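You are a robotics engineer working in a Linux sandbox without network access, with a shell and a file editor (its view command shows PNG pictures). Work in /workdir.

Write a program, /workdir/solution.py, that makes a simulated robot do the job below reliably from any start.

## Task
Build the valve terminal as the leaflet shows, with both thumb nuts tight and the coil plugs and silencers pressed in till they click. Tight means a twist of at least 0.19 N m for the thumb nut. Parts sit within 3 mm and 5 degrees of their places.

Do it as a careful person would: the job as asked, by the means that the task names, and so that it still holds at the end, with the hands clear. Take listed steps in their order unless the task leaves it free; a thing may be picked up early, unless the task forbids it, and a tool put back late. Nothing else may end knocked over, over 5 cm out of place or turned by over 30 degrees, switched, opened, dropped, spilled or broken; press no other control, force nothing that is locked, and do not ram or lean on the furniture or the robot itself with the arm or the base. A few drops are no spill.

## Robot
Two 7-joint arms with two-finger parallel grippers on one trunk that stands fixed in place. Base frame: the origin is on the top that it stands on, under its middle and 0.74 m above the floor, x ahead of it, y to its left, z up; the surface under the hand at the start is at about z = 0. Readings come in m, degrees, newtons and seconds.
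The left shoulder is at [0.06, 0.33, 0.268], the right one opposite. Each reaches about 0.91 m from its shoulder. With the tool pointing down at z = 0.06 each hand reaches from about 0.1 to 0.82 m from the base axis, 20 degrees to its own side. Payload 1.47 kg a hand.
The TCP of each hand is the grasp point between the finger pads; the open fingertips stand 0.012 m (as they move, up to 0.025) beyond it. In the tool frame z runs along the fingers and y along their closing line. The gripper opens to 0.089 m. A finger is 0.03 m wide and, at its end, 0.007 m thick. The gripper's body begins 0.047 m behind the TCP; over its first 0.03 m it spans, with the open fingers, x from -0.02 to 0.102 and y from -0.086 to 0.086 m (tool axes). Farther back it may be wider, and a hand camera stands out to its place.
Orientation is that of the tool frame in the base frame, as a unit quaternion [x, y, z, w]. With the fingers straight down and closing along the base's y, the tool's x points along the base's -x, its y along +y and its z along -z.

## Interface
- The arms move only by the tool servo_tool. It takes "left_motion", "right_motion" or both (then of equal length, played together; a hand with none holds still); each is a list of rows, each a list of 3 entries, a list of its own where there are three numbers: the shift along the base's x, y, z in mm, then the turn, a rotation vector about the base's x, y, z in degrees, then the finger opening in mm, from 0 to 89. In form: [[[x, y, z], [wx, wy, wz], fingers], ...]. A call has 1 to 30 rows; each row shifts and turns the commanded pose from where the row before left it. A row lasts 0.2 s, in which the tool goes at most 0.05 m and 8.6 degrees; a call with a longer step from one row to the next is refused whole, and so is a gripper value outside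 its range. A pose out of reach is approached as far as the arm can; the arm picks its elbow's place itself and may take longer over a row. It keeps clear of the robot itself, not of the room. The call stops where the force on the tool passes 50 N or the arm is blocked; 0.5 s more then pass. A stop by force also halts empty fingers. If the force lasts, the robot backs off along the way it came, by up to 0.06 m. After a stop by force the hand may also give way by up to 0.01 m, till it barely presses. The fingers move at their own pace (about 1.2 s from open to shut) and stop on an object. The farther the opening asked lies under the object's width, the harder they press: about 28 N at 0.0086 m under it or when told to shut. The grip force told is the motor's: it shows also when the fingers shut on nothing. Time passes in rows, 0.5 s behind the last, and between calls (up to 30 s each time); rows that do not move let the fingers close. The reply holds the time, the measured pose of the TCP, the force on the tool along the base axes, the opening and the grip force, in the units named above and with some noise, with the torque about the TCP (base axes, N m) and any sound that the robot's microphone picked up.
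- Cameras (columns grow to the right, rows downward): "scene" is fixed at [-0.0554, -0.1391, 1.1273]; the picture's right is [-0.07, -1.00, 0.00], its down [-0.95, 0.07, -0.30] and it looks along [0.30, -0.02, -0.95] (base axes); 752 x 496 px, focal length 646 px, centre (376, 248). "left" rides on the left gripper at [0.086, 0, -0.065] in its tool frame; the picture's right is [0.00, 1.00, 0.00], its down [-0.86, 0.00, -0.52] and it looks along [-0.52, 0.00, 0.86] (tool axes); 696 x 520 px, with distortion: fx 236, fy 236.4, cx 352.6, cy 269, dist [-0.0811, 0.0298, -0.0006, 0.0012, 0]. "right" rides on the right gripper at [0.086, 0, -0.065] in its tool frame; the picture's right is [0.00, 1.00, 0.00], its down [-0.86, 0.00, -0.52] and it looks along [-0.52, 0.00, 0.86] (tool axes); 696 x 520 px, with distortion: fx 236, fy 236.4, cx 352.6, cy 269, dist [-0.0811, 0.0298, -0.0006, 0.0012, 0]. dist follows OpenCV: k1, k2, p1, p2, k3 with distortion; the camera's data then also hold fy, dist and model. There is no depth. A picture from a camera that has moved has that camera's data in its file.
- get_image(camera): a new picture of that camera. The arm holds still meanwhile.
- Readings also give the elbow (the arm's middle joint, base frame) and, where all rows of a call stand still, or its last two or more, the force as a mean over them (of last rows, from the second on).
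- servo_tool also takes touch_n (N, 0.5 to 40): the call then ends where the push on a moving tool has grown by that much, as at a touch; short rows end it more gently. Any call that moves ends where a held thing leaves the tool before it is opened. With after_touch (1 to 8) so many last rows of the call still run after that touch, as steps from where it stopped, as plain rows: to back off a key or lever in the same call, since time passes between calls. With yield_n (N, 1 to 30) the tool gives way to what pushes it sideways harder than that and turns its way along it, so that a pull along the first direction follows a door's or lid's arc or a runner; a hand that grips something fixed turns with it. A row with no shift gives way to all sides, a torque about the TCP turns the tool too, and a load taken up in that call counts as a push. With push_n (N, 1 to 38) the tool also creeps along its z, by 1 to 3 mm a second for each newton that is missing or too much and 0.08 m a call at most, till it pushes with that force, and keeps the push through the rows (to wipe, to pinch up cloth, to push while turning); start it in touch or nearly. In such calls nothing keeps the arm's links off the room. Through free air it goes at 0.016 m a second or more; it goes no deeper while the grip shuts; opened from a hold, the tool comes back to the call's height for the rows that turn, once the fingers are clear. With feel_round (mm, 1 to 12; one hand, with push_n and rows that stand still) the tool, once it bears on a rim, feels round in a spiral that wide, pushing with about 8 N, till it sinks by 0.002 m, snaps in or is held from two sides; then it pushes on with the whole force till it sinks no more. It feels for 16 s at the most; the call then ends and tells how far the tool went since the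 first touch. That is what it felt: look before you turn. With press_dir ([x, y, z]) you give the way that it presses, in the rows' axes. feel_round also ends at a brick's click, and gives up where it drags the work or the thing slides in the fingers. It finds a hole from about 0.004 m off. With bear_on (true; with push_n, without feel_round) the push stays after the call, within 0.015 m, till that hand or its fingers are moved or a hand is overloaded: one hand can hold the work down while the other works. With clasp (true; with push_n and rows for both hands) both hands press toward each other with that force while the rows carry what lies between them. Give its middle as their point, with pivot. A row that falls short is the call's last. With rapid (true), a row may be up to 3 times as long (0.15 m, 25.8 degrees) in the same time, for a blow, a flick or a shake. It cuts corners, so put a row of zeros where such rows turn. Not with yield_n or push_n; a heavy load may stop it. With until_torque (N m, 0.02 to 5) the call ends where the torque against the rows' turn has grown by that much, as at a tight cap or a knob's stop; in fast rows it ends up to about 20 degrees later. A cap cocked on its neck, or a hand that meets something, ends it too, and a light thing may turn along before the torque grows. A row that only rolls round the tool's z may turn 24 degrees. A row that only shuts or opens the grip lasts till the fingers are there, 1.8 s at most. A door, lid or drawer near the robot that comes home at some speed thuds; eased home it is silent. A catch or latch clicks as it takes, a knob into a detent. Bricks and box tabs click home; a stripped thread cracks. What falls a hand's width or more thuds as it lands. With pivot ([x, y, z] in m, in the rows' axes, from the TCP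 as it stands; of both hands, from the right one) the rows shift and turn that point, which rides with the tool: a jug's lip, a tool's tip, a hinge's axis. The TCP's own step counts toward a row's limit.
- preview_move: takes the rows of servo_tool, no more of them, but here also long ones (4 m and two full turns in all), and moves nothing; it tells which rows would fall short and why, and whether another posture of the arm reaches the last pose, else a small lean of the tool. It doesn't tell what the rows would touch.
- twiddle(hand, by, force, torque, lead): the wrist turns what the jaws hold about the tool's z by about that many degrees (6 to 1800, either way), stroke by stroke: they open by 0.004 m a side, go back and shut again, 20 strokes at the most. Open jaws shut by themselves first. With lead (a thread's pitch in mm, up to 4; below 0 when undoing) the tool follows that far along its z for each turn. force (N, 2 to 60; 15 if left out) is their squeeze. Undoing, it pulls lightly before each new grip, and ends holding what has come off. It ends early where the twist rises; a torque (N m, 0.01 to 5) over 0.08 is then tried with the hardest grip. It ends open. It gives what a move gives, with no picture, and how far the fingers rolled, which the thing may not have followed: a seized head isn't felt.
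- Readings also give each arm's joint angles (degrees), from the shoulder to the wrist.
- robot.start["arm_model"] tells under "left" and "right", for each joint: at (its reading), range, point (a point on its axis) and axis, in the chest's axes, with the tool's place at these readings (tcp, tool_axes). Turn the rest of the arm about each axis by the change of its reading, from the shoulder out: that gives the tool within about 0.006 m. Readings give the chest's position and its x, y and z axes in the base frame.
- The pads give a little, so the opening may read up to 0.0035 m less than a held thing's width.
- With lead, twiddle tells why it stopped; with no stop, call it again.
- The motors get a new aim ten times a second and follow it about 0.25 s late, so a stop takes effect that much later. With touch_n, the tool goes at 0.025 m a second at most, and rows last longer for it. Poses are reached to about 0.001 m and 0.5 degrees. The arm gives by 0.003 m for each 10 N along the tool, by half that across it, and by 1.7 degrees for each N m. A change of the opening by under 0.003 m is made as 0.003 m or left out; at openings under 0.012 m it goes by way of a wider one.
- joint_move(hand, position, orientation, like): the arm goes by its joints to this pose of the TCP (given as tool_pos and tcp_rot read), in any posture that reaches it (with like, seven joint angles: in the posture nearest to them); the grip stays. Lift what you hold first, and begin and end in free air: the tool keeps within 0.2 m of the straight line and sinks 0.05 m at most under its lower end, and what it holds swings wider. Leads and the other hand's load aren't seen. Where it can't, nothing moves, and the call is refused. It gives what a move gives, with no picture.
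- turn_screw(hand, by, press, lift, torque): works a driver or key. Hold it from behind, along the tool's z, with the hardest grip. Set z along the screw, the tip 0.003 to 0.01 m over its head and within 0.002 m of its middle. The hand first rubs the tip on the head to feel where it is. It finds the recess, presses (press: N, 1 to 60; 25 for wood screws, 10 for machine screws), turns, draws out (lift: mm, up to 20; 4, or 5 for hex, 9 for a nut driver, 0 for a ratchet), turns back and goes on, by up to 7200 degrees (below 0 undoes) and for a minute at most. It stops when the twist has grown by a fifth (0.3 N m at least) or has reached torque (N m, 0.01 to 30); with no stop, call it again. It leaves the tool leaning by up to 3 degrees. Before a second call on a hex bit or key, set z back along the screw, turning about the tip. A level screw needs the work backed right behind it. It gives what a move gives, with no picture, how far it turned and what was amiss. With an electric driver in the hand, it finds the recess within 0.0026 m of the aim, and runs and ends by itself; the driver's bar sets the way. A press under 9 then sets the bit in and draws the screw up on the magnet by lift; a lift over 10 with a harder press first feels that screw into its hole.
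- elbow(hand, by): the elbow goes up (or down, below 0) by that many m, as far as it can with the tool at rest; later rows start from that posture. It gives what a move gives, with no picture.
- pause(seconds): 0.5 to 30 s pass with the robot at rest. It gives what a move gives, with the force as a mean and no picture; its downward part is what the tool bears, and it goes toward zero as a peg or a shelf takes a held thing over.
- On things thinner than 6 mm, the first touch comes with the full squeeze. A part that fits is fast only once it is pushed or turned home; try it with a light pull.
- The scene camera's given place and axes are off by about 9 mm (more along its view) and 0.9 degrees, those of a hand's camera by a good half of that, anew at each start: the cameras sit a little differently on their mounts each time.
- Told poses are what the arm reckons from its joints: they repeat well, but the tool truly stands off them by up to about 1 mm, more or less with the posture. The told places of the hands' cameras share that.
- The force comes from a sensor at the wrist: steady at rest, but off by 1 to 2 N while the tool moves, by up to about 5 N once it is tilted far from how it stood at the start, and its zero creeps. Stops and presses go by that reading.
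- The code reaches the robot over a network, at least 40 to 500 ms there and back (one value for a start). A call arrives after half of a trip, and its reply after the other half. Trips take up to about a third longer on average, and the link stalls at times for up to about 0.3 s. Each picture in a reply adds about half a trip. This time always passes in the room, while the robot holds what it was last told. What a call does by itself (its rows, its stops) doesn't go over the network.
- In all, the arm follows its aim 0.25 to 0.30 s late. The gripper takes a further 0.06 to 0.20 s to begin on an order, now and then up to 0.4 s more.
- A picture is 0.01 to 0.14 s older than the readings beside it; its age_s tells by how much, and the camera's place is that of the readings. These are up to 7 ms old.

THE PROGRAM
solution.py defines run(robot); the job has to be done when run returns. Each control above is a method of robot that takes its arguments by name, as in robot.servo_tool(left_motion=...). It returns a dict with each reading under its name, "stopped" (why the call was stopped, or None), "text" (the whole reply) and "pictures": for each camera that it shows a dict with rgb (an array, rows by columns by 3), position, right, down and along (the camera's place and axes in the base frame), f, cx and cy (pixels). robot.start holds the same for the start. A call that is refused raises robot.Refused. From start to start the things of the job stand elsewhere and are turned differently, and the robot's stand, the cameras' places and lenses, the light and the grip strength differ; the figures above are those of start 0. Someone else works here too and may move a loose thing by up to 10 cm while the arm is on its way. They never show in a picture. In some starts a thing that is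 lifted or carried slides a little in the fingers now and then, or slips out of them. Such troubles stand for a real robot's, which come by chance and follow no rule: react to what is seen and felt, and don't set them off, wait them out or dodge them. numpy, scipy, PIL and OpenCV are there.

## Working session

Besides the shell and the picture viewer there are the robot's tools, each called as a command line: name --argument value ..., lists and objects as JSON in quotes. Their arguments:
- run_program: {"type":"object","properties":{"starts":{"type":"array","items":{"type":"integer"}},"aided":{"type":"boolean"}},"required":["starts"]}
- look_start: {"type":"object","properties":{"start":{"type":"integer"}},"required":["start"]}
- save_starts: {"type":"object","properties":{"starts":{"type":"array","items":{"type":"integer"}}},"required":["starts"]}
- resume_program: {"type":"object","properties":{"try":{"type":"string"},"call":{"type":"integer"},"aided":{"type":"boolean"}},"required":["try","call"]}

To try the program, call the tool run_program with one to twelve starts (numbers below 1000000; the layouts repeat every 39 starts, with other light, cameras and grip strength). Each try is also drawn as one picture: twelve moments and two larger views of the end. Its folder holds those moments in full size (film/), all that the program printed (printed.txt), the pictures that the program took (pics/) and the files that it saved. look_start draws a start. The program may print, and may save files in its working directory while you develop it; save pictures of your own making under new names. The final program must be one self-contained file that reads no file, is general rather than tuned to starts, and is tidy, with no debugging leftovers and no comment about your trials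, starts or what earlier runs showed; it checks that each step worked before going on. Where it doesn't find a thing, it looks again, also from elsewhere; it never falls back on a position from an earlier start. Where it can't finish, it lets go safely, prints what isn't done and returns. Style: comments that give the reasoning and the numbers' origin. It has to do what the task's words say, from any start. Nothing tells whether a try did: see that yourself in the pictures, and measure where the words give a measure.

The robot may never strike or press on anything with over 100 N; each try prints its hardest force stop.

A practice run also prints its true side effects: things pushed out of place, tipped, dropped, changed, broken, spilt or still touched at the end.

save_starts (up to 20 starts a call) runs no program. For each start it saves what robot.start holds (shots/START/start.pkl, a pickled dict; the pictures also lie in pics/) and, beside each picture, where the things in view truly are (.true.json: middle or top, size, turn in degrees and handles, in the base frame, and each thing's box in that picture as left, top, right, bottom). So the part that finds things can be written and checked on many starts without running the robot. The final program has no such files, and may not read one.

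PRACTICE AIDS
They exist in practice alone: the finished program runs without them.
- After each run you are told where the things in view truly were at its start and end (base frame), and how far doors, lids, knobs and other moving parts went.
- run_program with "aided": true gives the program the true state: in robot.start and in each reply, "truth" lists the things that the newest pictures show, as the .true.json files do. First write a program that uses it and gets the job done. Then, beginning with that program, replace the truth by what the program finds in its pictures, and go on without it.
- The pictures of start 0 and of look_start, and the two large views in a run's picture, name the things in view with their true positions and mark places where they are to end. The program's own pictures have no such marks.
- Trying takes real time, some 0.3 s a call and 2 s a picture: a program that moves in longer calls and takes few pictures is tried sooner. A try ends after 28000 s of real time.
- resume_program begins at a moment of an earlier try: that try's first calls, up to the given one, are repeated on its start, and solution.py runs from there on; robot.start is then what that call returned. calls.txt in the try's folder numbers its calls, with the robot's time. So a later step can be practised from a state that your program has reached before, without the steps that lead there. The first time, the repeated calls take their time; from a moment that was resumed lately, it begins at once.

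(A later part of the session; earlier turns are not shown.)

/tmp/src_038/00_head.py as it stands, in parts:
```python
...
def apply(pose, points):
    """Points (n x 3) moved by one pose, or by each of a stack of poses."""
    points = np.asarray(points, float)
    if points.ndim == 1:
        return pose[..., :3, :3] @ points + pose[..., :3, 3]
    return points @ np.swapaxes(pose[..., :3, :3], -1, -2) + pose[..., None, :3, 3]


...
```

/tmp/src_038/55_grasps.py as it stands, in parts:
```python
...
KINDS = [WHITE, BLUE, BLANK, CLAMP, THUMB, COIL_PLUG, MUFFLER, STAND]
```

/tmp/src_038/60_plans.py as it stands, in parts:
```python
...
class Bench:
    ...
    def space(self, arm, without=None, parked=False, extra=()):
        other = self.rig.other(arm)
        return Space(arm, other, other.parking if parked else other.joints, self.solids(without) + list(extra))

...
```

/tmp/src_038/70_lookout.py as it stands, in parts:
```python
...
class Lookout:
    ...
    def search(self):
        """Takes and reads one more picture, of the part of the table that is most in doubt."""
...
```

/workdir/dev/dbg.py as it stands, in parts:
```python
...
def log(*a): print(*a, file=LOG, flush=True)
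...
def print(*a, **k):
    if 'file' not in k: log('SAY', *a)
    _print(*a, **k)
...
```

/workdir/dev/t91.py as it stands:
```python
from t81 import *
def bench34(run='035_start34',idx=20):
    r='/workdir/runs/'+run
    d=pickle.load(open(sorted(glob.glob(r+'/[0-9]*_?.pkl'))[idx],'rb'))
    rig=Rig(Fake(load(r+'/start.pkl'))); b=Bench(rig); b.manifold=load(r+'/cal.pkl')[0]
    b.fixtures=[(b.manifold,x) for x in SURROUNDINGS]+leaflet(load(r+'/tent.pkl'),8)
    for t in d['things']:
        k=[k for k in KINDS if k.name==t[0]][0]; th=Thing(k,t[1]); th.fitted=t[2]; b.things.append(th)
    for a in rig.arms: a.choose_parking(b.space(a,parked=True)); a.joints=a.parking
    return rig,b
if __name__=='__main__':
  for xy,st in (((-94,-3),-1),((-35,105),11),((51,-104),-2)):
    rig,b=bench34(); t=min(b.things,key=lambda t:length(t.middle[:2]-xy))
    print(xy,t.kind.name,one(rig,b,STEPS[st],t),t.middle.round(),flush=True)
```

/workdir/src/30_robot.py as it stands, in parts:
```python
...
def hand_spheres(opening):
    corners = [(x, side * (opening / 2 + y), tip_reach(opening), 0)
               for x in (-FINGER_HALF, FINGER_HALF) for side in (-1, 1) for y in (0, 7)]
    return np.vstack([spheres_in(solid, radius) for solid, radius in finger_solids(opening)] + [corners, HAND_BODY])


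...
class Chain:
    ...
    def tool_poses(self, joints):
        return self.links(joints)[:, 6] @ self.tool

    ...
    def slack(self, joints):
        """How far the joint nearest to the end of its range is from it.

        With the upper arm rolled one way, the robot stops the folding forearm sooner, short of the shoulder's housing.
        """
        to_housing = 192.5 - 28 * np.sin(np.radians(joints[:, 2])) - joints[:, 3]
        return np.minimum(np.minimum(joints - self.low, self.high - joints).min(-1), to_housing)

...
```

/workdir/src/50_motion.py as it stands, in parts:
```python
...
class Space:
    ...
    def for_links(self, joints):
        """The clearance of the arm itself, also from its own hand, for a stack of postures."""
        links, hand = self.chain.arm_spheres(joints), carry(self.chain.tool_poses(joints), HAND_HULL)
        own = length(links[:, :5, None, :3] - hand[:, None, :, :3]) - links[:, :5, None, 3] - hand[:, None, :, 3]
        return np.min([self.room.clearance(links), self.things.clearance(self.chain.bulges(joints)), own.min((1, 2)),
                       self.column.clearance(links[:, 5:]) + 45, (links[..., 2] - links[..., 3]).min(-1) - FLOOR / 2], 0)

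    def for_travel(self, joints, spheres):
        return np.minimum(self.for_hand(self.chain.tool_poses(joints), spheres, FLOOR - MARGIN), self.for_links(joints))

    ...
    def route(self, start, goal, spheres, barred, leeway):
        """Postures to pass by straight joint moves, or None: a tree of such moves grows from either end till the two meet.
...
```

```bash
cd /workdir; n=$(grep -n "^DRAG silencer" runs/038_start415/log.txt | head -1 | cut -d: -f1); sed -n "$((n-40)),$((n+28))p" runs/038_start415/log.txt | cut -c1-215; echo ......; n=$(grep -n "^DRAG silencer \[-67" runs/038_start424/log.txt | head -1 | cut -d: -f1); sed -n "$((n)),$((n+18))p" runs/038_start424/log.txt | cut -c1-200; grep -n "SILENCER" src/20_parts.py
```

```text
  #848 1819s servo l  [ 261.5 -130.6   29.3] F [ 0.   0.  -0.6] w 14.8 T [ 0.02 -0.02 -0.02] q [ 85  28  -3 123 -71  49 141] dR    
   hold vs plan [ 0.52  0.   -0.53  0.    0.21  0.  ]
  #849 1821s servo l  [ 261.3 -130.3   54.3] F [ 0.1 -0.1 -1.1] w 14.8 T [ 0.03 -0.05 -0.01] q [ 84  24  -2 124 -69  51 138] dR    
  #850 1822s servo l  [ 261.3 -130.6  104.8] F [ 0.3  0.  -1. ] w 14.8 T [ 0.03 -0.03 -0.02] q [ 84  17  -1 125 -65  54 131] dR    
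  #851 1824s joint l  [274.6  14.3 162.5] F [ 0.1  0.1 -0.9] w 14.8 T [ 0.03  0.   -0.01] q [ 63  -2   6 132 -26  66 114] dR    dq 4.7
  #852 1826s joint l  [282.5 131.5 149.7] F [ 0.2 -0.4 -1. ] w 14.8 T [ 0.09  0.03 -0.04] q [ 29  -5  11 135   3  77  99] dR    dq 0.3
  #853 1827s joint l  [297.3 232.2 147. ] F [ 0.7 -0.9 -1.2] w 14.8 T [ 0.1   0.13 -0.13] q [  0 -10   5 144  20  79  77] dR    dq 0.8
  #854 1829s joint l  [311.9 310.1 160.8] F [ 0.6 -1.  -1.3] w 14.8 T [ 0.02  0.08 -0.12] q [-30 -15   0 152  38  81  55] dR    dq 0.8
  #855 1830s joint l  [313.2 346.9 116.7] F [ 0.5 -0.6 -1. ] w 14.8 T [ 0.03  0.05 -0.06] q [-39 -19   2 162  46  66  37] dR    dq 1.5
  #856 PIC 144_l by aim
   measure 0.57 [-0.12  1.07 -0.28 -0.    0.    0.  ] truth []
   manifold [ 0.18 -1.14 -0.17 -0.03 -0.05  0.1 ]
  #857 1832s servo l {'touch_n': 8} [311.4 344.  101.9] F [ 0.4 -0.6 -1.1] w 14.8 T [ 0.03  0.03 -0.03] q [-38 -17   2 164  48  64  34] dR    
  #858 1833s servo l {'touch_n': 8} [311.6 344.7  97.6] F [ 0.6 -0.6 -1.1] w 14.8 T [ 0.02  0.06 -0.06] q [-38 -16   2 164  49  63  34] dR    
  #859 PIC 145_l by aim
   measure 0.65 [-0.02  0.14 -0.04  0.   -0.   -0.  ] truth []
   manifold [ 0.24 -0.98 -0.14 -0.05  0.07  0.07]
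  #860 1834s servo l {'touch_n': 8} [311.5 344.5  93.1] F [ 0.5 -0.5 -1.1] w 14.8 T [ 0.01  0.04 -0.04] q [-38 -15   2 164  49  62  33] dR    
  #861 1835s servo l {'touch_n': 5} [311.7 344.7  88.9] F [ 0.4 -0.5 -1. ] w 14.8 T [ 0.03  0.02 -0.02] q [-38 -14   2 164  50  61  32] dR [ 0.2 -0.2  0.2] stopped in row 4 (left hand): the force on the tool changed
  #862 1852s servo l {'push_n': 8, 'feel_round': 3} [311.1 345.7  75.3] F [ 0.7 -0.9 -0.7] w 14.8 T [-0.01  0.03  0.02] q [-37 -11   0 165  53  59  29] dR [-0.4 -0.9  2.3] stopped in row 3 (left hand): it sank and b
  #863 1853s servo l  [311.1 345.7  75.4] F [ 0.6 -0.7 -0.8] w 14.8 T [0.01 0.04 0.02] q [-37 -11   0 165  53  59  29] dR [-0.4 -0.9  2.3]   
  #864 1854s servo l  [311.1 345.7  75.4] F [ 0.5 -0.7 -0.9] w 14.8 T [0.02 0.04 0.02] q [-37 -11   0 165  53  59  29] dR [-0.3 -1.   2.3]   
SEAT left silencer True from [-0.37  0.   16.74  0.16 -0.27  0.2 ] to [-0.77  1.2  -0.96 -0.34 -0.96  2.33]
  #865 1855s servo l  [311.1 345.7  75.3] F [ 0.4 -0.6 -0.8] w 21.7 T [ 0.02  0.03 -0.04] q [-37 -11   0 165  53  59  29] dR [-0.3 -1.   2.3]   
  #866 1856s servo l {'touch_n': 15} [310.7 345.2 100.4] F [ 0.4 -0.7 -0.9] w 21.7 T [ 0.02  0.02 -0.05] q [-38 -18   0 165  49  63  34] dR [-0.3 -1.   2.3]   
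  #867 1858s servo l {'touch_n': 10} [311.  346.  120.8] F [ 0.5 -0.4 -0.9] w 21.7 T [-0.01  0.03 -0.04] q [-38 -22   0 164  47  66  38] dR [-0.3 -1.   2.3]   
DONE fitting the left silencer 1858s
  #868 1860s servo l  [311.1 345.8 120.7] F [ 0.3 -0.6 -1. ] w 0.0 T [-0.01  0.01 -0.03] q [-38 -22   0 164  47  66  38] dR    
  #869 1861s joint l  [302.7 336.1 129.7] F [ 0.4 -0.8 -0.7] w 0.0 T [ 0.06  0.05 -0.05] q [-27 -28   0 163  34  65  28] dR    dq 0.7
  #870 1862s joint l  [318.9 324.9 146.5] F [ 0.3 -0.4 -0.8] w 0.0 T [ 0.07  0.03 -0.02] q [  1 -39   0 164   0  54   1] dR    dq 0.3
  #871 PIC 146_l by come_over
   manifold [-0.48 -0.42 -0.72 -0.08  0.07  0.04]
  #872 1864s servo l {'touch_n': 8} [317.8 324.2 130.9] F [ 0.1 -0.5 -0.5] w 0.0 T [ 0.08  0.   -0.01] q [  1 -37   0 166   0  51   1] dR    
  #873 1866s servo l {'touch_n': 6} [317.6 324.3 117.3] F [ 0.3 -0.4 -0.6] w 0.0 T [ 0.07  0.04 -0.01] q [  1 -35   0 167   0  47   1] dR [ 0.2 -0.3  0.1]   
  #874 1868s servo l {'touch_n': 3} [317.6 324.1 106.6] F [ 0.2 -0.7  0.1] w 0.0 T [0.09 0.04 0.  ] q [  1 -33   0 168   0  44   1] dR [ 0.2 -0.3  0.1] stopped in row 8 (left hand): the force on the tool changed by 
  #875 1870s servo l {'push_n': 22, 'yield_n': 2} [317.6 324.1 106.5] F [ 0.8  0.3 19.6] w 0.0 T [ 0.08  0.02 -0.03] q [  1 -33   0 168   0  44   1] dR [ 0.1 -0.5  0.2]   
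  #876 1872s servo l {'push_n': 2} [312.5 324.5 106.8] F [ 2.  -0.8  1.8] w 0.0 T [ 0.06 -0.03 -0.02] q [  1 -34   0 169   0  46   1] dR [-0.1  0.4  0.1]   
  #877 1874s servo l {'touch_n': 15} [312.3 324.6 130.3] F [ 0.3 -0.4 -0.9] w 0.0 T [ 0.07  0.04 -0.02] q [  1 -38   0 166   0  52   1] dR [-0.1  0.5  0.2]   
  #878 1874s servo l {'touch_n': 10} [312.2 324.6 130. ] F [ 0.3 -0.4 -0.9] w 0.0 T [ 0.07  0.04 -0.01] q [  1 -37   0 166   0  52   1] dR [-0.1  0.5  0.2]   
DONE pressing in the left silencer 1874s
DRAG silencer [ 124. -248.    8.] left way [ 97. -26.   0.] tool z [-0.61 -0.35 -0.71] cost 15
  #879 1883s joint l  [355.3 151.6 148. ] F [ 0.4 -0.4 -0.8] w 0.0 T [ 0.05  0.06 -0.03] q [ 21 -16   2 147  20  53 -11] dR    dq 1.7
  #880 1884s joint l  [311.6 -51.  136.2] F [ 0.3 -1.  -1.2] w 0.0 T [ 0.1   0.08 -0.09] q [ 42   7   3 128  38  54 -23] dR    dq 1.7
  #881 1885s joint l  [ 160.3 -227.4   95.3] F [ 0.6 -1.4 -1. ] w 0.0 T [ 0.09  0.13 -0.17] q [ 66  28   0 109  58  55 -35] dR    dq 1.4
  #882 PIC 147_l by look_again
   obs 15 things 0.3s  +silen(124,-248,8|-104,93 s1.3 t2.1)
  #883 1888s servo l {'touch_n': 8} [ 144.5 -244.5   66. ] F [ 0.6 -1.2 -1. ] w 0.0 T [ 0.08  0.12 -0.16] q [ 67  33   2 107  61  52 -36] dR    
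  #884 1890s servo l {'touch_n': 8} [ 144.8 -243.8   45.8] F [ 0.6 -1.2 -1.2] w 0.0 T [ 0.08  0.14 -0.17] q [ 66  36   3 107  62  50 -38] dR    
  #885 1892s servo l {'touch_n': 3} [ 145.  -245.    37.8] F [ 0.7 -1.2 -0.3] w 0.0 T [ 0.08  0.12 -0.15] q [ 66  37   3 106  62  50 -39] dR  stopped in row 9 (left hand): the force on the tool changed by as much  
  #886 1893s servo l {'push_n': np.float64(3.8)} [ 144.9 -245.3   37.7] F [ 1.  -1.6  3.3] w 0.0 T [ 0.06  0.17 -0.17] q [ 66  37   3 106  62  50 -39] dR    
  #887 1894s servo l {'touch_n': 15, 'push_n': np.float64(3.8)} [ 154.4 -247.9   36.5] F [0.7 0.  3.9] w 0.0 T [ 0.07  0.2  -0.15] q [ 66  38   3 104  62  51 -39] dR    
  #888 1896s servo l {'touch_n': 15, 'push_n': np.float64(3.8)} [ 163.6 -249.6   31.8] F [ 0.7 -0.9 -1.2] w 0.0 T [ 0.05  0.15 -0.14] q [ 65  39   2 103  61  51 -39] dR    
  #889 1897s servo l {'touch_n': 15} [ 163.9 -249.6   57.3] F [ 0.6 -1.1 -1.1] w 0.0 T [ 0.07  0.13 -0.17] q [ 65  36   2 104  59  53 -36] dR    
  #890 1900s servo l {'touch_n': 10} [ 186.1 -227.2   96.9] F [ 0.5 -1.1 -1.2] w 0.0 T [ 0.06  0.13 -0.15] q [ 62  30   1 107  56  57 -35] dR    
  #891 PIC 148_l by drag
   obs 15 things 0.3s -silen(143,-253,8|-104,93 s0.0 t2.1) +silen(121,-251,8|-114,93 s1.2 t2.0?)
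   truth after []
AGAIN fitting the right silencer 1900s
INSPECTED silencer [ 120.91 -250.64    8.48]
AGAIN fitting the right silencer 1900s
DRAG silencer [ 121. -251.    8.] left way [ 91. -41.   0.] tool z [-0.68 -0.18 -0.71] cost 14
  #892 1907s joint l  [ 193.3 -251.6  130.1] F [ 0.3 -1.1 -1. ] w 0.0 T [ 0.1   0.1  -0.15] q [ 64  38  -2  87  47  74 -34] dR    dq 2.1
  #893 PIC 149_l by look_again
   obs 15 things 0.2s  +silen(122,-252,8|-116,93 s1.0 t2.1)
  #894 1911s servo l {'touch_n': 8} [ 142.9 -252.8   65.7] F [ 0.7 -1.1 -1.1] w 0.0 T [ 0.1   0.14 -0.16] q [ 66  40   1  94  50  64 -38] dR    
  #895 1913s servo l {'touch_n': 8} [ 143.3 -252.5   45.4] F [ 0.5 -1.2 -0.9] w 0.0 T [ 0.11  0.11 -0.16] q [ 66  43   2  94  50  63 -39] dR    
  #896 1915s servo l {'touch_n': 3} [ 143.3 -252.9   37.7] F [ 0.6 -1.1 -0.6] w 0.0 T [ 0.11  0.15 -0.17] q [ 66  44   2  93  51  62 -40] dR  stopped in row 9 (left hand): the force on the tool changed by as much  
  #897 1916s servo l {'push_n': np.float64(4.1)} [ 143.8 -253.1   37.6] F [1.  0.  5.8] w 0.0 T [ 0.14  0.22 -0.16] q [ 66  44   2  93  51  62 -40] dR    
  #898 1918s servo l {'touch_n': 15, 'push_n': np.float64(4.1)} [ 152.3 -256.7   36.8] F [ 0.4 -0.2  3.2] w 0.0 T [ 0.14  0.2  -0.16] q [ 65  45   2  91  50  63 -40] dR    
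......
DRAG silencer [-67.  93.   8.] left way [26. 65.  0.] tool z [ 0.  0. -1.] cost 46
  #801 1943s servo l  [-120.6  124.6  145.5] F [ 0.5 -0.5 -0.2] w 0.0 T [ 0.09  0.07 -0.05] q [129 -34   2 162   2  52 -80] dR   {'hardest press of base, trunk or arm so far': '34 N', 'stops so far': 
  #802 1945s joint l  [-70.  109.2  97.5] F [ 0.5 -0.5 -0.5] w 0.0 T [ 0.08  0.07 -0.06] q [ 120  -31    1  169    1   42 -105] dR   {'hardest press of base, trunk or arm so far': '34 N', 'stops so fa
  #803 PIC 136_l by look_again
   obs 15 things 0.3s  +silen(-67,93,8|-22,93 s1.3 t2.3)
  #804 1947s servo l {'touch_n': 8} [-70.3 109.7  67.8] F [ 0.4 -0.6 -0.4] w 0.0 T [ 0.09  0.05 -0.06] q [ 120  -25    1  171    1   34 -105] dR   {'hardest press of base, trunk or arm so far': '34 N'
  #805 1949s servo l {'touch_n': 8} [-70.2 109.6  47.9] F [ 0.4  0.  -0.7] w 0.0 T [ 0.    0.06 -0.04] q [ 120  -19    1  172    1   28 -105] dR   {'hardest press of base, trunk or arm so far': '34 N'
  #806 1951s servo l {'touch_n': 3} [-70.4 109.2  41.3] F [ 0.5 -0.4  0.3] w 0.0 T [ 0.07  0.07 -0.05] q [ 119  -17    1  172    1   26 -105] dR  stopped in row 7 (left hand): the force on the tool ch
  #807 1952s servo l {'push_n': np.float64(4.3)} [-70.5 108.8  41.1] F [0.2 2.5 8.1] w 0.0 T [ 0.07  0.05 -0.05] q [ 119  -17    2  172    1   26 -105] dR   {'hardest press of base, trunk or arm so fa
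  #808 1954s servo l {'touch_n': 15, 'push_n': np.float64(4.3)} [-66.5 118.4  38.6] F [ 0.4 -0.7 -0.2] w 0.0 T [ 0.1   0.06 -0.04] q [ 120  -19    2  174    1   25 -105] dR   {'hardest press of base, 
  #809 1956s servo l {'touch_n': 15, 'push_n': np.float64(4.3)} [-63.  127.7  31.8] F [ 0.5 -0.4  0. ] w 0.0 T [ 0.09  0.06 -0.05] q [ 120  -19    2  176    2   24 -105] dR   {'hardest press of base, 
  #810 1958s servo l {'touch_n': 15} [-63.  127.9  56.9] F [ 0.3 -0.5 -0.6] w 0.0 T [ 0.08  0.06 -0.06] q [ 120  -27    2  175    2   32 -105] dR   {'hardest press of base, trunk or arm so far': '34 N
  #811 1960s servo l {'touch_n': 10} [-62.8 127.8  96.7] F [ 0.2 -0.6 -0.7] w 0.0 T [ 0.09  0.04 -0.07] q [ 120  -37    2  172    2   45 -105] dR   {'hardest press of base, trunk or arm so far': '34 N
  #812 PIC 137_l by drag
   obs 15 things 0.3s -silen(-60,111,8|-22,93 s0.0 t2.3) +silen(-68,91,8|-23,93 s1.3 t2.2?)
   truth after []
AGAIN fitting the right silencer 1960s
  #813 1963s servo l  [-62.8 127.9  96.4] F [ 0.4 -0.6 -0.5] w 88.3 T [ 0.08  0.06 -0.07] q [ 120  -37    2  172    2   45 -105] dR   {'hardest press of base, trunk or arm so far': '34 N', 'stops so f
  #814 1965s joint l  [-110.6  115.3  116.2] F [ 0.6 -0.6 -0.4] w 88.3 T [ 0.08  0.1  -0.07] q [127 -30   2 164   1  46 -82] dR   {'hardest press of base, trunk or arm so far': '34 N', 'stops so far':
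42:SILENCER = Shape("silencer", [rod(0, 0, 2.9, (0, STEM), "light", 0.8), rod(0, 0, 8.4, (STEM, 20.4), "light", 0.3),
```

```bash
cd /workdir; n=$(grep -n "^PICK silencer \[ 117" runs/038_start415/log.txt | head -1 | cut -d: -f1); sed -n "$((n)),$((n+50))p" runs/038_start415/log.txt | cut -c1-235; sed -n 40,46p src/20_parts.py; grep -n "edge_points" src/10_shapes.py; cat dev/t81.py
```

```text
PICK silencer [ 117. -250.    8.] right STAGE to [132. -30.  10.] cost 19 85 14 real 2885
  #966 2057s joint l  [362.8  -9.9 265.9] F [ 0.4 -0.3 -0.6] w 88.9 T [0.05 0.05 0.  ] q [ 28  -6  21 117  -2  67  65] dR    dq 0.5
  #967 2059s joint l  [480.9 289.4 315.5] F [ 0.2 -0.5 -0.8] w 88.9 T [0.08 0.01 0.  ] q [ -7 -12  13 115  -1  76  43] dR    dq 0.6
  #968 2061s joint l  [365.8 560.4 362. ] F [ 0.5 -0.4 -0.6] w 88.9 T [ 0.07  0.06 -0.01] q [-42 -18   6 114  -1  84  22] dR    dq 1.6
  #969 2063s joint l  [119.4 662.8 403.6] F [ 0.3 -0.2 -0.6] w 88.9 T [0.02 0.04 0.  ] q [-77 -25  -2 112  -1  93   1] dR    dq 2.9
  #970 2067s joint r  [-100.8 -746.3  379.9] F [ 1.4 -0.1  0.4] w 34.6 T [ 0.05  0.21 -0.07] q [-100  -21  -19  120   19   64   57] dR    dq 2.8
  #971 2070s joint r  [-412.6 -565.9  355.8] F [ 0.6 -0.7  0.8] w 34.6 T [ 0.18  0.03 -0.05] q [-125  -17  -33  127   39   35  111] dR    dq 2.9
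  #972 2072s joint r  [-384.  -329.2  113.7] F [ 0.8 -0.2  0.7] w 34.6 T [0.05 0.15 0.02] q [-128   14  -56  126   19   54  108] dR    dq 2.4
  #973 2074s joint r  [-273.3 -363.1  108. ] F [1.3 0.2 0. ] w 34.6 T [-0.02  0.18 -0.02] q [-126   15  -54  126   15   76   80] dR    dq 0.7
  #974 2075s joint r  [-170.2 -378.5  146. ] F [0.7 0.4 0.5] w 34.6 T [-0.04  0.12 -0.05] q [-127   14  -49  128   11   98   53] dR    dq 3.9
  #975 2077s joint r  [ -88.3 -258.   124.7] F [1.1 0.6 0.3] w 34.6 T [-0.04  0.06 -0.04] q [-113   38  -67  138    3   96   68] dR    dq 1.7
  #976 2078s joint r  [ -38.9 -245.8  122.9] F [1.6 0.9 0.7] w 34.6 T [-0.03  0.13 -0.1 ] q [-117   44  -68  143    6   96   76] dR    dq 1.8
  #977 2079s joint r  [ 145.5 -231.3  111.5] F [0.8 0.  0.7] w 34.6 T [ 0.07  0.12 -0.05] q [-147   63  -88  164   20   81  115] dR    dq 1.6
  #978 PIC 161_r by look_again
   obs 15 things 0.2s  
  #979 2081s servo r  [ 145.1 -231.   111.5] F [0.9 0.  0.5] w 34.6 T [ 0.05  0.1  -0.05] q [-147   63  -88  164   20   81  115] dR    
  #980 2084s servo r {'touch_n': 8} [ 107.1 -231.3   64.1] F [1.2 0.3 1.1] w 34.6 T [ 0.1   0.18 -0.11] q [-150   61  -75  160   29   81  122] dR   {'right hand out of reach, approached as far as the arm can': "row 4 (row 4: the arm wo
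SAY fitting the right silencer: the hand did not get through (out of reach)
  #981 2086s servo r {'touch_n': 15} [ 106.5 -231.7   88.8] F [1.3 0.1 0.6] w 34.6 T [ 0.06  0.13 -0.11] q [-149   17  -92  162   -8   78  158] dR    
  #982 2091s servo r {'touch_n': 10} [ 166.6 -231.9  163.8] F [1.  0.5 0.4] w 34.6 T [ 0.01  0.09 -0.12] q [-130   39 -122  166  -12   85  135] dR    
  #983 PIC 162_r by recover
   obs 15 things 0.1s  
AGAIN fitting the right silencer 2091s
INSPECTED silencer [ 117.32 -250.3     8.48]
AGAIN fitting the right silencer 2091s
DRAG silencer [ 117. -250.    8.] left way [ 51. -48.   0.] tool z [-0.71  0.   -0.71] cost 27
SAY fitting the right silencer: no free way for the arm
  #984 PIC 163_r by recover
   obs 15 things 0.1s  
AGAIN fitting the right silencer 2091s
DRAG silencer [ 117. -250.    8.] right way [ 73. -68.   0.] tool z [-0.87  0.   -0.5 ] cost 35
  #985 2109s servo r  [ 166.5 -231.7  164. ] F [1.2 0.3 0.1] w 0.0 T [ 0.    0.08 -0.12] q [-130   39 -122  166  -12   85  135] dR    
SAY fitting the right silencer: no free way for the arm
  #986 PIC 164_r by recover
   obs 15 things 0.1s  
AGAIN fitting the right silencer 2109s
DRAG silencer [ 117. -250.    8.] left way [ 51. -48.   0.] tool z [-0.71  0.   -0.71] cost 42
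SAY fitting the right silencer: no free way for the arm
  #987 PIC 165_r by recover
   obs 15 things 0.1s  
AGAIN fitting the right silencer 2109s
DRAG silencer [ 117. -250.    8.] right way [ 73. -68.   0.] tool z [-0.87  0.   -0.5 ] cost 51
SAY fitting the right silencer: no free way for the arm
  #988 PIC 166_r by recover
   obs 15 things 0.2s  
AGAIN fitting the right silencer 2109s
DRAG silencer [ 117. -250.    8.] left way [ 51. -48.   0.] tool z [-0.87  0.   -0.5 ] cost 48
SAY fitting the right silencer: no free way for the arm
  #989 PIC 167_r by recover
   obs 15 things 0.1s  
AGAIN fitting the right silencer 2109s
PLUG = Shape("coil plug", [box((-8.85, 8.85), (-8.85, 8.85), (0, 21.9), "orange", 0.6), rod(0, 0, 5.2, (21.9, 27), "black", 0.8)])
STEM = 13.7
SILENCER = Shape("silencer", [rod(0, 0, 2.9, (0, STEM), "light", 0.8), rod(0, 0, 8.4, (STEM, 20.4), "light", 0.3),
                              rod(0, 0, 7.7, (20.4, 35), "brown", 0.3), rod(0, 0, 7.2, (35, 49.5), "brown", 1.5)])
HOLDER = Shape("silencer holder", [box((-45, 45), (-16, 16), (0, 18), "dark", 0.5)], spacing=1.5)
SKYLINE = box((-83, 83), (-27, 27), (0, 109))  # the room on the manifold that the valves with their plugs come to take

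162:        self.edge_points, self.edge_sides = edges[:, :3], edges[:, 3:9].reshape(-1, 2, 3)
174:        near, keep = copy.copy(self), length(self.edge_points - point) < radius
175:        for name in ("edge_points", "edge_sides", "edge_solid", "edge_rounding"):
192:        facing = (self.edge_sides @ eye - np.einsum("nsi,ni->ns", self.edge_sides, self.edge_points)) > 0
194:        points, sides = self.edge_points[rows], self.edge_sides[rows]
from simplan import *
# one part close to a column or the foot
def one(rig,b,step,t):
    goal=b.manifold@step.place; moves=[]; t0=time.time(); b.barred.clear()
    for a in rig.arms: a.joints=a.parking
    for n in range(6):
        m=b.plan(t,goal)
        if m is None:
            d=b.plan_drag(t)
            if not d: return False,moves,time.time()-t0
            for a in rig.arms: a.joints=a.parking
            try: way(b.space(d.arm),d.arm.joints,d.access.joints,hand_spheres(0),(np.inf,))
            except Setback: moves.append('noroute-drag'); b.barred.append((d.arm.side,d.access.pose)); continue
            t.pose=shift(*d.way)@t.pose; moves.append('drag %s %s lean %.0f c%.0f'%(d.arm.side[0],d.way[:2].round(),np.degrees(np.arccos(-d.access.pose[2,2])),d.access.cost)); continue
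        if not drive(b,m,t): moves.append('noroute'); b.barred.append((m.arm.side,m.pick.pose@m.grasp.tool)); continue
        gi=[g is m.grasp for g in t.kind.grasps].index(True)
        moves.append('%s%s g%d %.0f+%.0f+%.0f'%(m.arm.side[0],'' if m.fits else '>',gi,m.grasp.cost,m.pick.cost,m.place.cost))
        if m.fits or m.place.cost<30: return True,moves,time.time()-t0
        t.pose=m.place.pose
    return False,moves,time.time()-t0
def case(seed,kinds):
    rng=np.random.default_rng(seed); s=int(rng.choice([5,25,27,16,6,15,1,28,8,12] if seed<1000 else [5,25,27,28,8,6]))
    rig,b=layout(s,rng); b.things=[]
    kind=kinds[seed%len(kinds)]; step=[x for x in STEPS if x.kind is kind][0]
    for st in STEPS[:STEPS.index(step)]:
        f=Thing(st.kind,b.manifold@st.place); f.fitted=True
        if EARLY==0: b.things.append(f)
    t=Thing(kind,np.eye(4)); b.things.append(t)
    while True:
        if seed>=1000: c=min(rig.arms,key=lambda a:length(a.chain.shoulder-b.manifold[:3,3])).chain.shoulder*(1,1,0)+rng.uniform(96,130)*spoke(np.radians(rng.uniform(-50,15)*np.sign(b.manifold[1,3])))
        elif rng.random()<0.8: c=rig.arms[rng.integers(2)].chain.shoulder*(1,1,0)+rng.uniform(96,130)*spoke(np.radians(rng.uniform(-120,120)))
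        else: c=rng.uniform(81,105)*spoke(np.radians(rng.uniform(-95,95)))
        P=turn(rng.uniform(0,360)*Z)@kind.rests[0]; P=shift(*((c-apply(P,kind.shape.middle))*(1,1,0)))@P
        if free(b,t,P,4): break
    t.pose=P; return s,rig,b,step,t
EARLY=1
if __name__=='__main__':
    kinds=eval(sys.argv[1]); R=[]
    for seed in eval(sys.argv[2]):
        s,rig,b,step,t=case(seed,kinds); p=t.middle; rho=min(length((p-a.chain.shoulder)[:2]) for a in rig.arms); h=heading(t.pose)
        ok,moves,dt=one(rig,b,step,t); R.append((ok,dt,'drag' in str(moves)))
        print(seed,'L',s,t.kind.name,p[:2].round(),'rho %.0f yaw %.0f'%(rho,h),'OK' if ok else 'FAIL',moves,'%.0fs'%dt,flush=True)
    R=np.array(R); print('n',len(R),'fail',(R[:,0]==0).sum(),'drags',R[:,2].sum(),'time',R[:,1].mean(),R[:,1].max())
```

```bash
cd /workdir/dev; export OMP_NUM_THREADS=1; cat > t102.py <<'EOF'
from t91 import *
rig,b=bench34('038_start415',-1); a=rig.arms[1]
q=np.array([-130,39,-122,166,-12,85,135.]); a.joints=q; sp=b.space(a); S=hand_spheres(0)
trail=np.array([[-100,-21,-19,120,19,64,57],[-125,-17,-33,127,39,35,111],[-128,14,-56,126,19,54,108],[-126,15,-54,126,15,76,80],[-127,14,-49,128,11,98,53],[-113,38,-67,138,3,96,68],[-117,44,-68,143,6,96,76],[-147,63,-88,164,20,81,115.]])
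print(a.parking,sp.for_travel(q[None],S),sp.for_links(q[None]),sp.for_travel(trail,S))
L=np.linspace(q,trail[-1],12); print(sp.for_travel(L,S),sp.for_links(L))
t0=time.time(); print(sp.route(q,a.parking,S,np.zeros((0,7)),np.inf),time.time()-t0)
t0=time.time(); print(sp.route(trail[-1],a.parking,S,np.zeros((0,7)),np.inf),time.time()-t0)
t0=time.time(); print(sp.route(a.parking,trail[-1],S,np.zeros((0,7)),np.inf),time.time()-t0)
for k in KINDS[:-1]:
  for r in k.rests:
    P=apply(r,k.shape.edge_points); f=P[P[:,2]<P[:,2].min()+1]; print(k.name,r[2,:3].round(1),len(f),f.min(0).round(1),f.max(0).round(1),'h %.0f'%P[:,2].max(),'mid',apply(r,k.shape.middle).round(1))
EOF
python t102.py
```

```text
[-80. -25.   0. 112.   0.  93.   0.] [14.79] [22.81] [40.   40.   27.95 22.46 40.   25.36 21.36 14.2 ]
[14.79 11.62  8.85  6.47  4.46  2.8   1.75  1.64  2.69  5.09  8.93 14.2 ] [22.81 23.02 23.47 23.96 24.28 24.41 24.37 24.17 23.82 23.37 20.92 16.63]
None 3.8133482933044434
[array([-103.34,   21.36,  -74.95,  135.19,   11.29,   99.18,   79.63]), array([-138.78,    8.84,  -31.49,  113.8 ,   16.39,   47.73,   36.93]), array([-150.  ,   -2.5 ,    0.  ,  103.5 ,    0.  ,   79.  ,   28.75]), array([-117.93,  -16.94,   -0.56,  110.28,    4.78,   91.79,   33.84]), array([-80., -25.,   0., 112.,   0.,  93.,   0.])] 1.1783742904663086
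[array([-150. ,  -15. ,    0. ,  112. ,    0. ,   83. ,   57.5]), array([-150.,   10.,    0.,   95.,    0.,   75.,    0.]), array([-136.73,   32.42,  -54.19,  128.4 ,    4.86,  100.82,  104.3 ]), array([-133.7 ,   51.95,  -75.96,  152.49,   13.44,   87.54,   97.62]), array([-147.,   63.,  -88.,  164.,   20.,   81.,  115.])] 1.1472630500793457
white valve [0. 0. 1.] 138 [-10.9 -26.8   0. ] [10.9 26.8  0. ] h 59 mid [ 0.   0.  29.6]
white valve [-1.  0.  0.] 222 [-15.  -26.8   0. ] [37.  26.8  0.2] h 22 mid [14.6  0.  10.9]
white valve [1. 0. 0.] 222 [-37.  -26.8   0. ] [15.  26.8  0.2] h 22 mid [-14.6   0.   10.9]
white valve [ 0. -1.  0.] 160 [-10.9 -15.    0. ] [10.9 37.   0.1] h 54 mid [ 0.  14.6 26.8]
white valve [0. 1. 0.] 92 [-10.9 -15.    0. ] [10.9 15.   0. ] h 54 mid [  0.  -14.6  26.8]
white valve [ 0.   0.6 -0.8] 24 [ -8.8 -35.9   0. ] [ 8.8 12.4  0.2] h 56 mid [ 0.  -8.8 16.6]
blue valve [0. 0. 1.] 138 [-10.9 -26.8   0. ] [10.9 26.8  0. ] h 59 mid [ 0.   0.  29.6]
blue valve [-1.  0.  0.] 222 [-15.  -26.8   0. ] [37.  26.8  0.2] h 22 mid [14.6  0.  10.9]
blue valve [1. 0. 0.] 222 [-37.  -26.8   0. ] [15.  26.8  0.2] h 22 mid [-14.6   0.   10.9]
blue valve [ 0. -1.  0.] 160 [-10.9 -15.    0. ] [10.9 37.   0.1] h 54 mid [ 0.  14.6 26.8]
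blue valve [0. 1. 0.] 92 [-10.9 -15.    0. ] [10.9 15.   0. ] h 54 mid [  0.  -14.6  26.8]
blue valve [ 0.   0.6 -0.8] 24 [ -8.8 -35.9   0. ] [ 8.8 12.4  0.2] h 56 mid [ 0.  -8.8 16.6]
blanking block [0. 0. 1.] 138 [-10.9 -26.8   0. ] [10.9 26.8  0. ] h 30 mid [ 0.  0. 15.]
blanking block [-1.  0.  0.] 154 [-15.  -26.8   0. ] [15.  26.8  0. ] h 22 mid [ 0.   0.  10.9]
blanking block [0. 1. 0.] 92 [-10.9 -15.    0. ] [10.9 15.   0. ] h 54 mid [ 0.   0.  26.8]
blanking block [ 0.  0. -1.] 138 [-10.9 -26.8   0. ] [10.9 26.8  0. ] h 30 mid [ 0.  0. 15.]
clamp bar [0. 0. 1.] 364 [-132.8   -6.9    0. ] [132.8   6.9   0. ] h 10 mid [0.  0.  5.1]
thumb nut [0. 0. 1.] 82 [-7. -7. -0.] [7.  7.  0.1] h 17 mid [0.  0.  8.6]
thumb nut [0. 1. 0.] 56 [-4.7 -5.9  0. ] [4.7 5.9 0.9] h 25 mid [ 0.   2.6 12.3]
thumb nut [ 0.  0. -1.] 115 [-12.3 -12.3   0. ] [12.3 12.3  0.1] h 17 mid [0.  0.  8.6]
thumb nut [0.  0.6 0.8] 15 [-4.2 -6.1 -0. ] [4.2 2.4 1. ] h 25 mid [ 0.   1.6 11. ]
coil plug [0. 1. 0.] 68 [ -8.8 -11.    0. ] [ 8.8 11.   0. ] h 18 mid [ 0.  -2.6  8.8]
coil plug [0. 0. 1.] 60 [-8.8 -8.8  0. ] [8.8 8.8 0. ] h 27 mid [ 0.   0.  13.5]
coil plug [ 0.  0. -1.] 33 [-5.2 -5.2  0. ] [5.2 5.2 0. ] h 27 mid [ 0.  -0.  13.5]
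silencer [ 0.   1.  -0.1] 96 [ -3.6 -21.4   0. ] [ 3.2 14.4  1. ] h 17 mid [0.  2.9 8.5]
silencer [ 0.  0. -1.] 45 [-7.2 -7.2  0. ] [7.2 7.2 0. ] h 50 mid [ 0.   0.  24.8]
```

```bash
cd /workdir/dev; export OMP_NUM_THREADS=1; cat > t103.py <<'EOF'
from t91 import *
rig,b=bench34('038_start415',-1); a=rig.arms[1]; ch=a.chain
sp=b.space(a); S=hand_spheres(0); rng=np.random.default_rng(0)
q0=np.array([-130,39,-122,166,-12,85,135.])
Q=[q0]
while len(Q)<24:
    q=q0+rng.normal(0,1,7)*(25,25,25,5,25,15,30) if len(Q)<12 else np.array([rng.uniform(-170,170),rng.uniform(-70,70),rng.uniform(-130,130),rng.uniform(150,175),rng.uniform(-60,60),rng.uniform(30,120),rng.uniform(-150,150)])
    T=ch.tool_poses(q[None])[0]
    if ch.slack(q[None])[0]>5 and sp.for_travel(q[None],S)[0]>8 and T[2,3]<200 and T[2,2]<-0.4 and T[0,3]>0: Q.append(q)
pickle.dump(Q,open('/tmp/Q.pkl','wb'))
import core
for q in Q:
    out=[]
    for m in (10,2):
        sp.route.__func__.__globals__['MARGIN']=m
        t0=time.time(); r=sp.route(q,a.parking,S,np.zeros((0,7)),np.inf); out.append((r and len(r),round(time.time()-t0,1)))
        if r: break
    print(q.round(),ch.tool_poses(q[None])[0][:3,3].round(),out,flush=True)
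EOF
python t103.py
```

```text
[-130.   39. -122.  166.  -12.   85.  135.] [ 168. -233.  164.] [(None, 5.9), (5, 1.6)]
[-141.   45. -147.  165.  -16.   93.  141.] [ 194. -298.  194.] [(None, 3.6), (None, 5.8)]
[ -97.   48. -152.  166.    4.   66.  147.] [  43. -120.  149.] [(4, 1.8)]
[-122.   50. -113.  168.   -4.   80.   78.] [ 145. -201.  156.] [(2, 0.8)]
[-134.    2.  -96.  156.  -18.   82.  104.] [  55. -201.   92.] [(2, 0.8)]
[-162.   24. -134.  169.  -29.   76.   87.] [ 237. -327.  128.] [(None, 4.4), (None, 5.2)]
[ -71.   21. -133.  161.  -21.   85.  158.] [  23. -176.  147.] [(2, 0.9)]
[-150.   43. -117.  163.   17.   57.  129.] [ 145. -114.   99.] [(None, 4.3), (None, 5.2)]
[ -99.   46. -122.  168.    6.   74.  126.] [  58. -185.  117.] [(2, 1.3)]
[-147.   54. -137.  170.   48.   60.  112.] [125. -88. 119.] [(None, 4.6), (None, 5.4)]
[-121.   51. -129.  172.  -21.   63.  160.] [ 194. -144.  173.] [(3, 1.1)]
[-141.   34. -128.  169.  -25.   78.  151.] [ 228. -257.  159.] [(3, 0.9)]
[ 15.  -8.  41. 150. -41.  56.  54.] [ 330. -150.  110.] [(3, 0.2)]
[116. -11. -28. 153. -46.  77.  21.] [ 214. -112.  127.] [(2, 0.2)]
[-14. -36.  57. 155.  46. 111.  81.] [  49. -136.  172.] [(2, 0.1)]
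[  20.  -40.  -21.  169.   13.   59. -122.] [ 263. -245.  127.] [(2, 0.2)]
[-63. -13.  82. 157. -41.  68.  98.] [ 289. -434.  107.] [(2, 1.1)]
[115. -11. -74. 154.  42.  60.  92.] [146. -52.  99.] [(2, 0.6)]
[ 37. -40. -21. 170.  44.  62.  84.] [ 208. -111.  170.] [(2, 0.3)]
[ 98. -49. -26. 161. -41.  66. -40.] [210. -89. 192.] [(2, 0.2)]
[-88.  20. 117. 153.  52.  47. 116.] [279. -34. 147.] [(2, 0.3)]
[ 78. -49. -68. 160.  13.  46.  84.] [ 289. -112.  177.] [(2, 0.2)]
[-155.   -9.  -62.  152.  -36.   87.  -55.] [   3. -134.  119.] [(2, 0.6)]
[ 169.   62. -109.  165.   -3.   35.   61.] [ 367. -191.  199.] [(3, 0.6)]
```

```bash
cd /workdir/dev; cat > t104.py <<'EOF'
import glob,re,itertools
R=[]
for f in sorted(glob.glob('/workdir/runs/03*_start*/log.txt')):
    L=open(f).read().split('\n')
    for i,l in enumerate(L):
        if l.startswith('PICK'):
            c=[int(v) for v in re.search(r'cost (-?\d+) (-?\d+) (-?\d+)',l).groups()]
            blk=list(itertools.takewhile(lambda x:not x.startswith(('AGAIN','DONE')),L[i+1:i+200]))
            say=[x for x in blk if x.startswith('SAY')]; got=any('hold vs plan' in x for x in blk)
            R.append((c[1],got))
            if c[1]>45: print(f.split('/')[3],l[5:l.index('real')],'GOT' if got else 'no',say and say[0].split(': ')[-1][:60])
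import numpy as np
R=np.array(R)
for lo,hi in ((0,15),(15,30),(30,45),(45,60),(60,80),(80,300)):
    m=(R[:,0]>=lo)&(R[:,0]<hi); print(lo,hi,m.sum(),R[m,1].mean().round(2))
EOF
python t104.py
```

```text
030_start122 thumb nut [  96. -252.    9.] right STAGE to [319.  70.   0.] cost 20 52 4  no the hand did not get through (out of reach)
030_start122 thumb nut [  97. -252.    9.] right STAGE to [319.  70.   0.] cost 20 77 3  no the arm was blocked (forearm on something outside))
030_start122 thumb nut [  97. -252.    9.] right STAGE to [319.  70.   0.] cost 20 97 3  no the hand did not get through (out of reach)
030_start122 thumb nut [  97. -251.    9.] right STAGE to [319.  70.   0.] cost 20 67 12  no the hand did not get through (out of reach)
032_start161 thumb nut [  98. -251.    9.] right STAGE to [420.  90.   0.] cost 21 70 12  no no free way for the arm
032_start161 thumb nut [  98. -251.    9.] right STAGE to [320.  70.   0.] cost 20 58 11  GOT []
032_start200 thumb nut [  97. -252.    9.] right STAGE to [320.  70.   0.] cost 20 47 11  GOT []
032_start23 coil plug [ 239. -500.    9.] left fits cost 3 55 12  GOT []
032_start27 blue valve [ 10. 413.  30.] left STAGE to [ 249. -150.    0.] cost 25 58 11  GOT the hand did not get through (out of reach)
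035_start29 coil plug [  92. -225.    9.] right fits cost 0 56 20  no the hand did not get through (out of reach)
035_start30 clamp bar [ 225. -217.    5.] left STAGE to [400. 151.   0.] cost 15 52 3  GOT []
035_start30 thumb nut [  39. -531.    9.] right fits cost 0 53 29  no the robot refuses the way
035_start30 thumb nut [  39. -531.    9.] right fits cost 0 66 30  no the robot refuses the way
035_start30 thumb nut [  39. -531.    9.] right fits cost 0 81 30  no the robot refuses the way
035_start30 thumb nut [  39. -531.    9.] right fits cost 0 96 30  no the robot refuses the way
035_start30 thumb nut [  39. -531.    9.] right fits cost 0 111 30  no the robot refuses the way
035_start34 coil plug [-42. 144.   9.] left STAGE to [297. -29.   9.] cost 12 46 12  no the robot refuses the way
035_start34 coil plug [-42. 144.   9.] left STAGE to [126.   1.   9.] cost 25 60 10  no the robot refuses the way
035_start34 coil plug [-42. 144.   9.] left STAGE to [126.   1.   9.] cost 25 76 10  no the robot refuses the way
035_start34 coil plug [-65. 177.   9.] left STAGE to [126.   1.   9.] cost 12 74 9  no the robot refuses the way
035_start34 coil plug [-65. 177.   9.] left STAGE to [297. -29.   9.] cost 12 90 12  no the robot refuses the way
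035_start64 white valve [158. 315.  30.] left STAGE to [180. -30.   0.] cost 46 55 10  GOT []
035_start64 silencer [ 123. -247.    8.] right STAGE to [ 300. -149.   10.] cost 19 48 6  no the hand did not get through (out of reach)
035_start64 silencer [ 125. -239.    8.] right STAGE to [ 280. -157.   10.] cost 20 66 26  no the hand did not get through (out of reach)
035_start64 silencer [ 127. -232.    8.] right STAGE to [ 308. -130.   10.] cost 20 69 8  no the hand did not get through (out of reach)
037_start112 silencer [  51. -105.    8.] right STAGE to [310.  -2.  10.] cost 19 54 1  GOT []
037_start151 silencer [-102.   65.    8.] left STAGE to [366.  83.  10.] cost 19 74 2  no the robot refuses the way
037_start151 silencer [-83. 121.   8.] left STAGE to [318. -21.  10.] cost 12 49 2  GOT []
038_start391 thumb nut [ 237. -292.    9.] left fits cost 0 51 2  GOT []
038_start393 silencer [179. 191.   8.] left fits cost 0 60 33  GOT the arm was stopped on its way
038_start415 white valve [160. 315.  30.] left STAGE to [180. -30.   0.] cost 46 64 1  no the white valve lies otherwise than it seemed
038_start415 silencer [ 123. -247.    8.] right STAGE to [ 299. -150.   10.] cost 19 51 8  no the hand did not get through (out of reach)
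038_start415 silencer [ 117. -250.    8.] right STAGE to [132. -30.  10.] cost 19 85 14  no the hand did not get through (out of reach)
038_start420 clamp bar [ 225. -216.    5.] left STAGE to [399. 151.   0.] cost 15 53 2  GOT []
038_start420 thumb nut [  39. -532.    9.] right fits cost 0 59 29  no the hand did not get through (out of reach)
038_start420 thumb nut [  39. -531.    9.] right STAGE to [340.  71.   0.] cost 0 75 2  no the hand did not get through (out of reach)
038_start420 thumb nut [  39. -531.    9.] right STAGE to [340.  71.   0.] cost 20 60 12  GOT []
038_start424 silencer [-76.  88.   8.] left STAGE to [310.  -2.  10.] cost 19 83 3  no the robot refuses the way
038_start424 silencer [-50. 184.   9.] left STAGE to [318. -21.  10.] cost 12 58 3  GOT []
0 15 789 0.98
15 30 180 0.92
30 45 54 0.74
45 60 18 0.61
60 80 14 0.14
80 300 7 0.0
```

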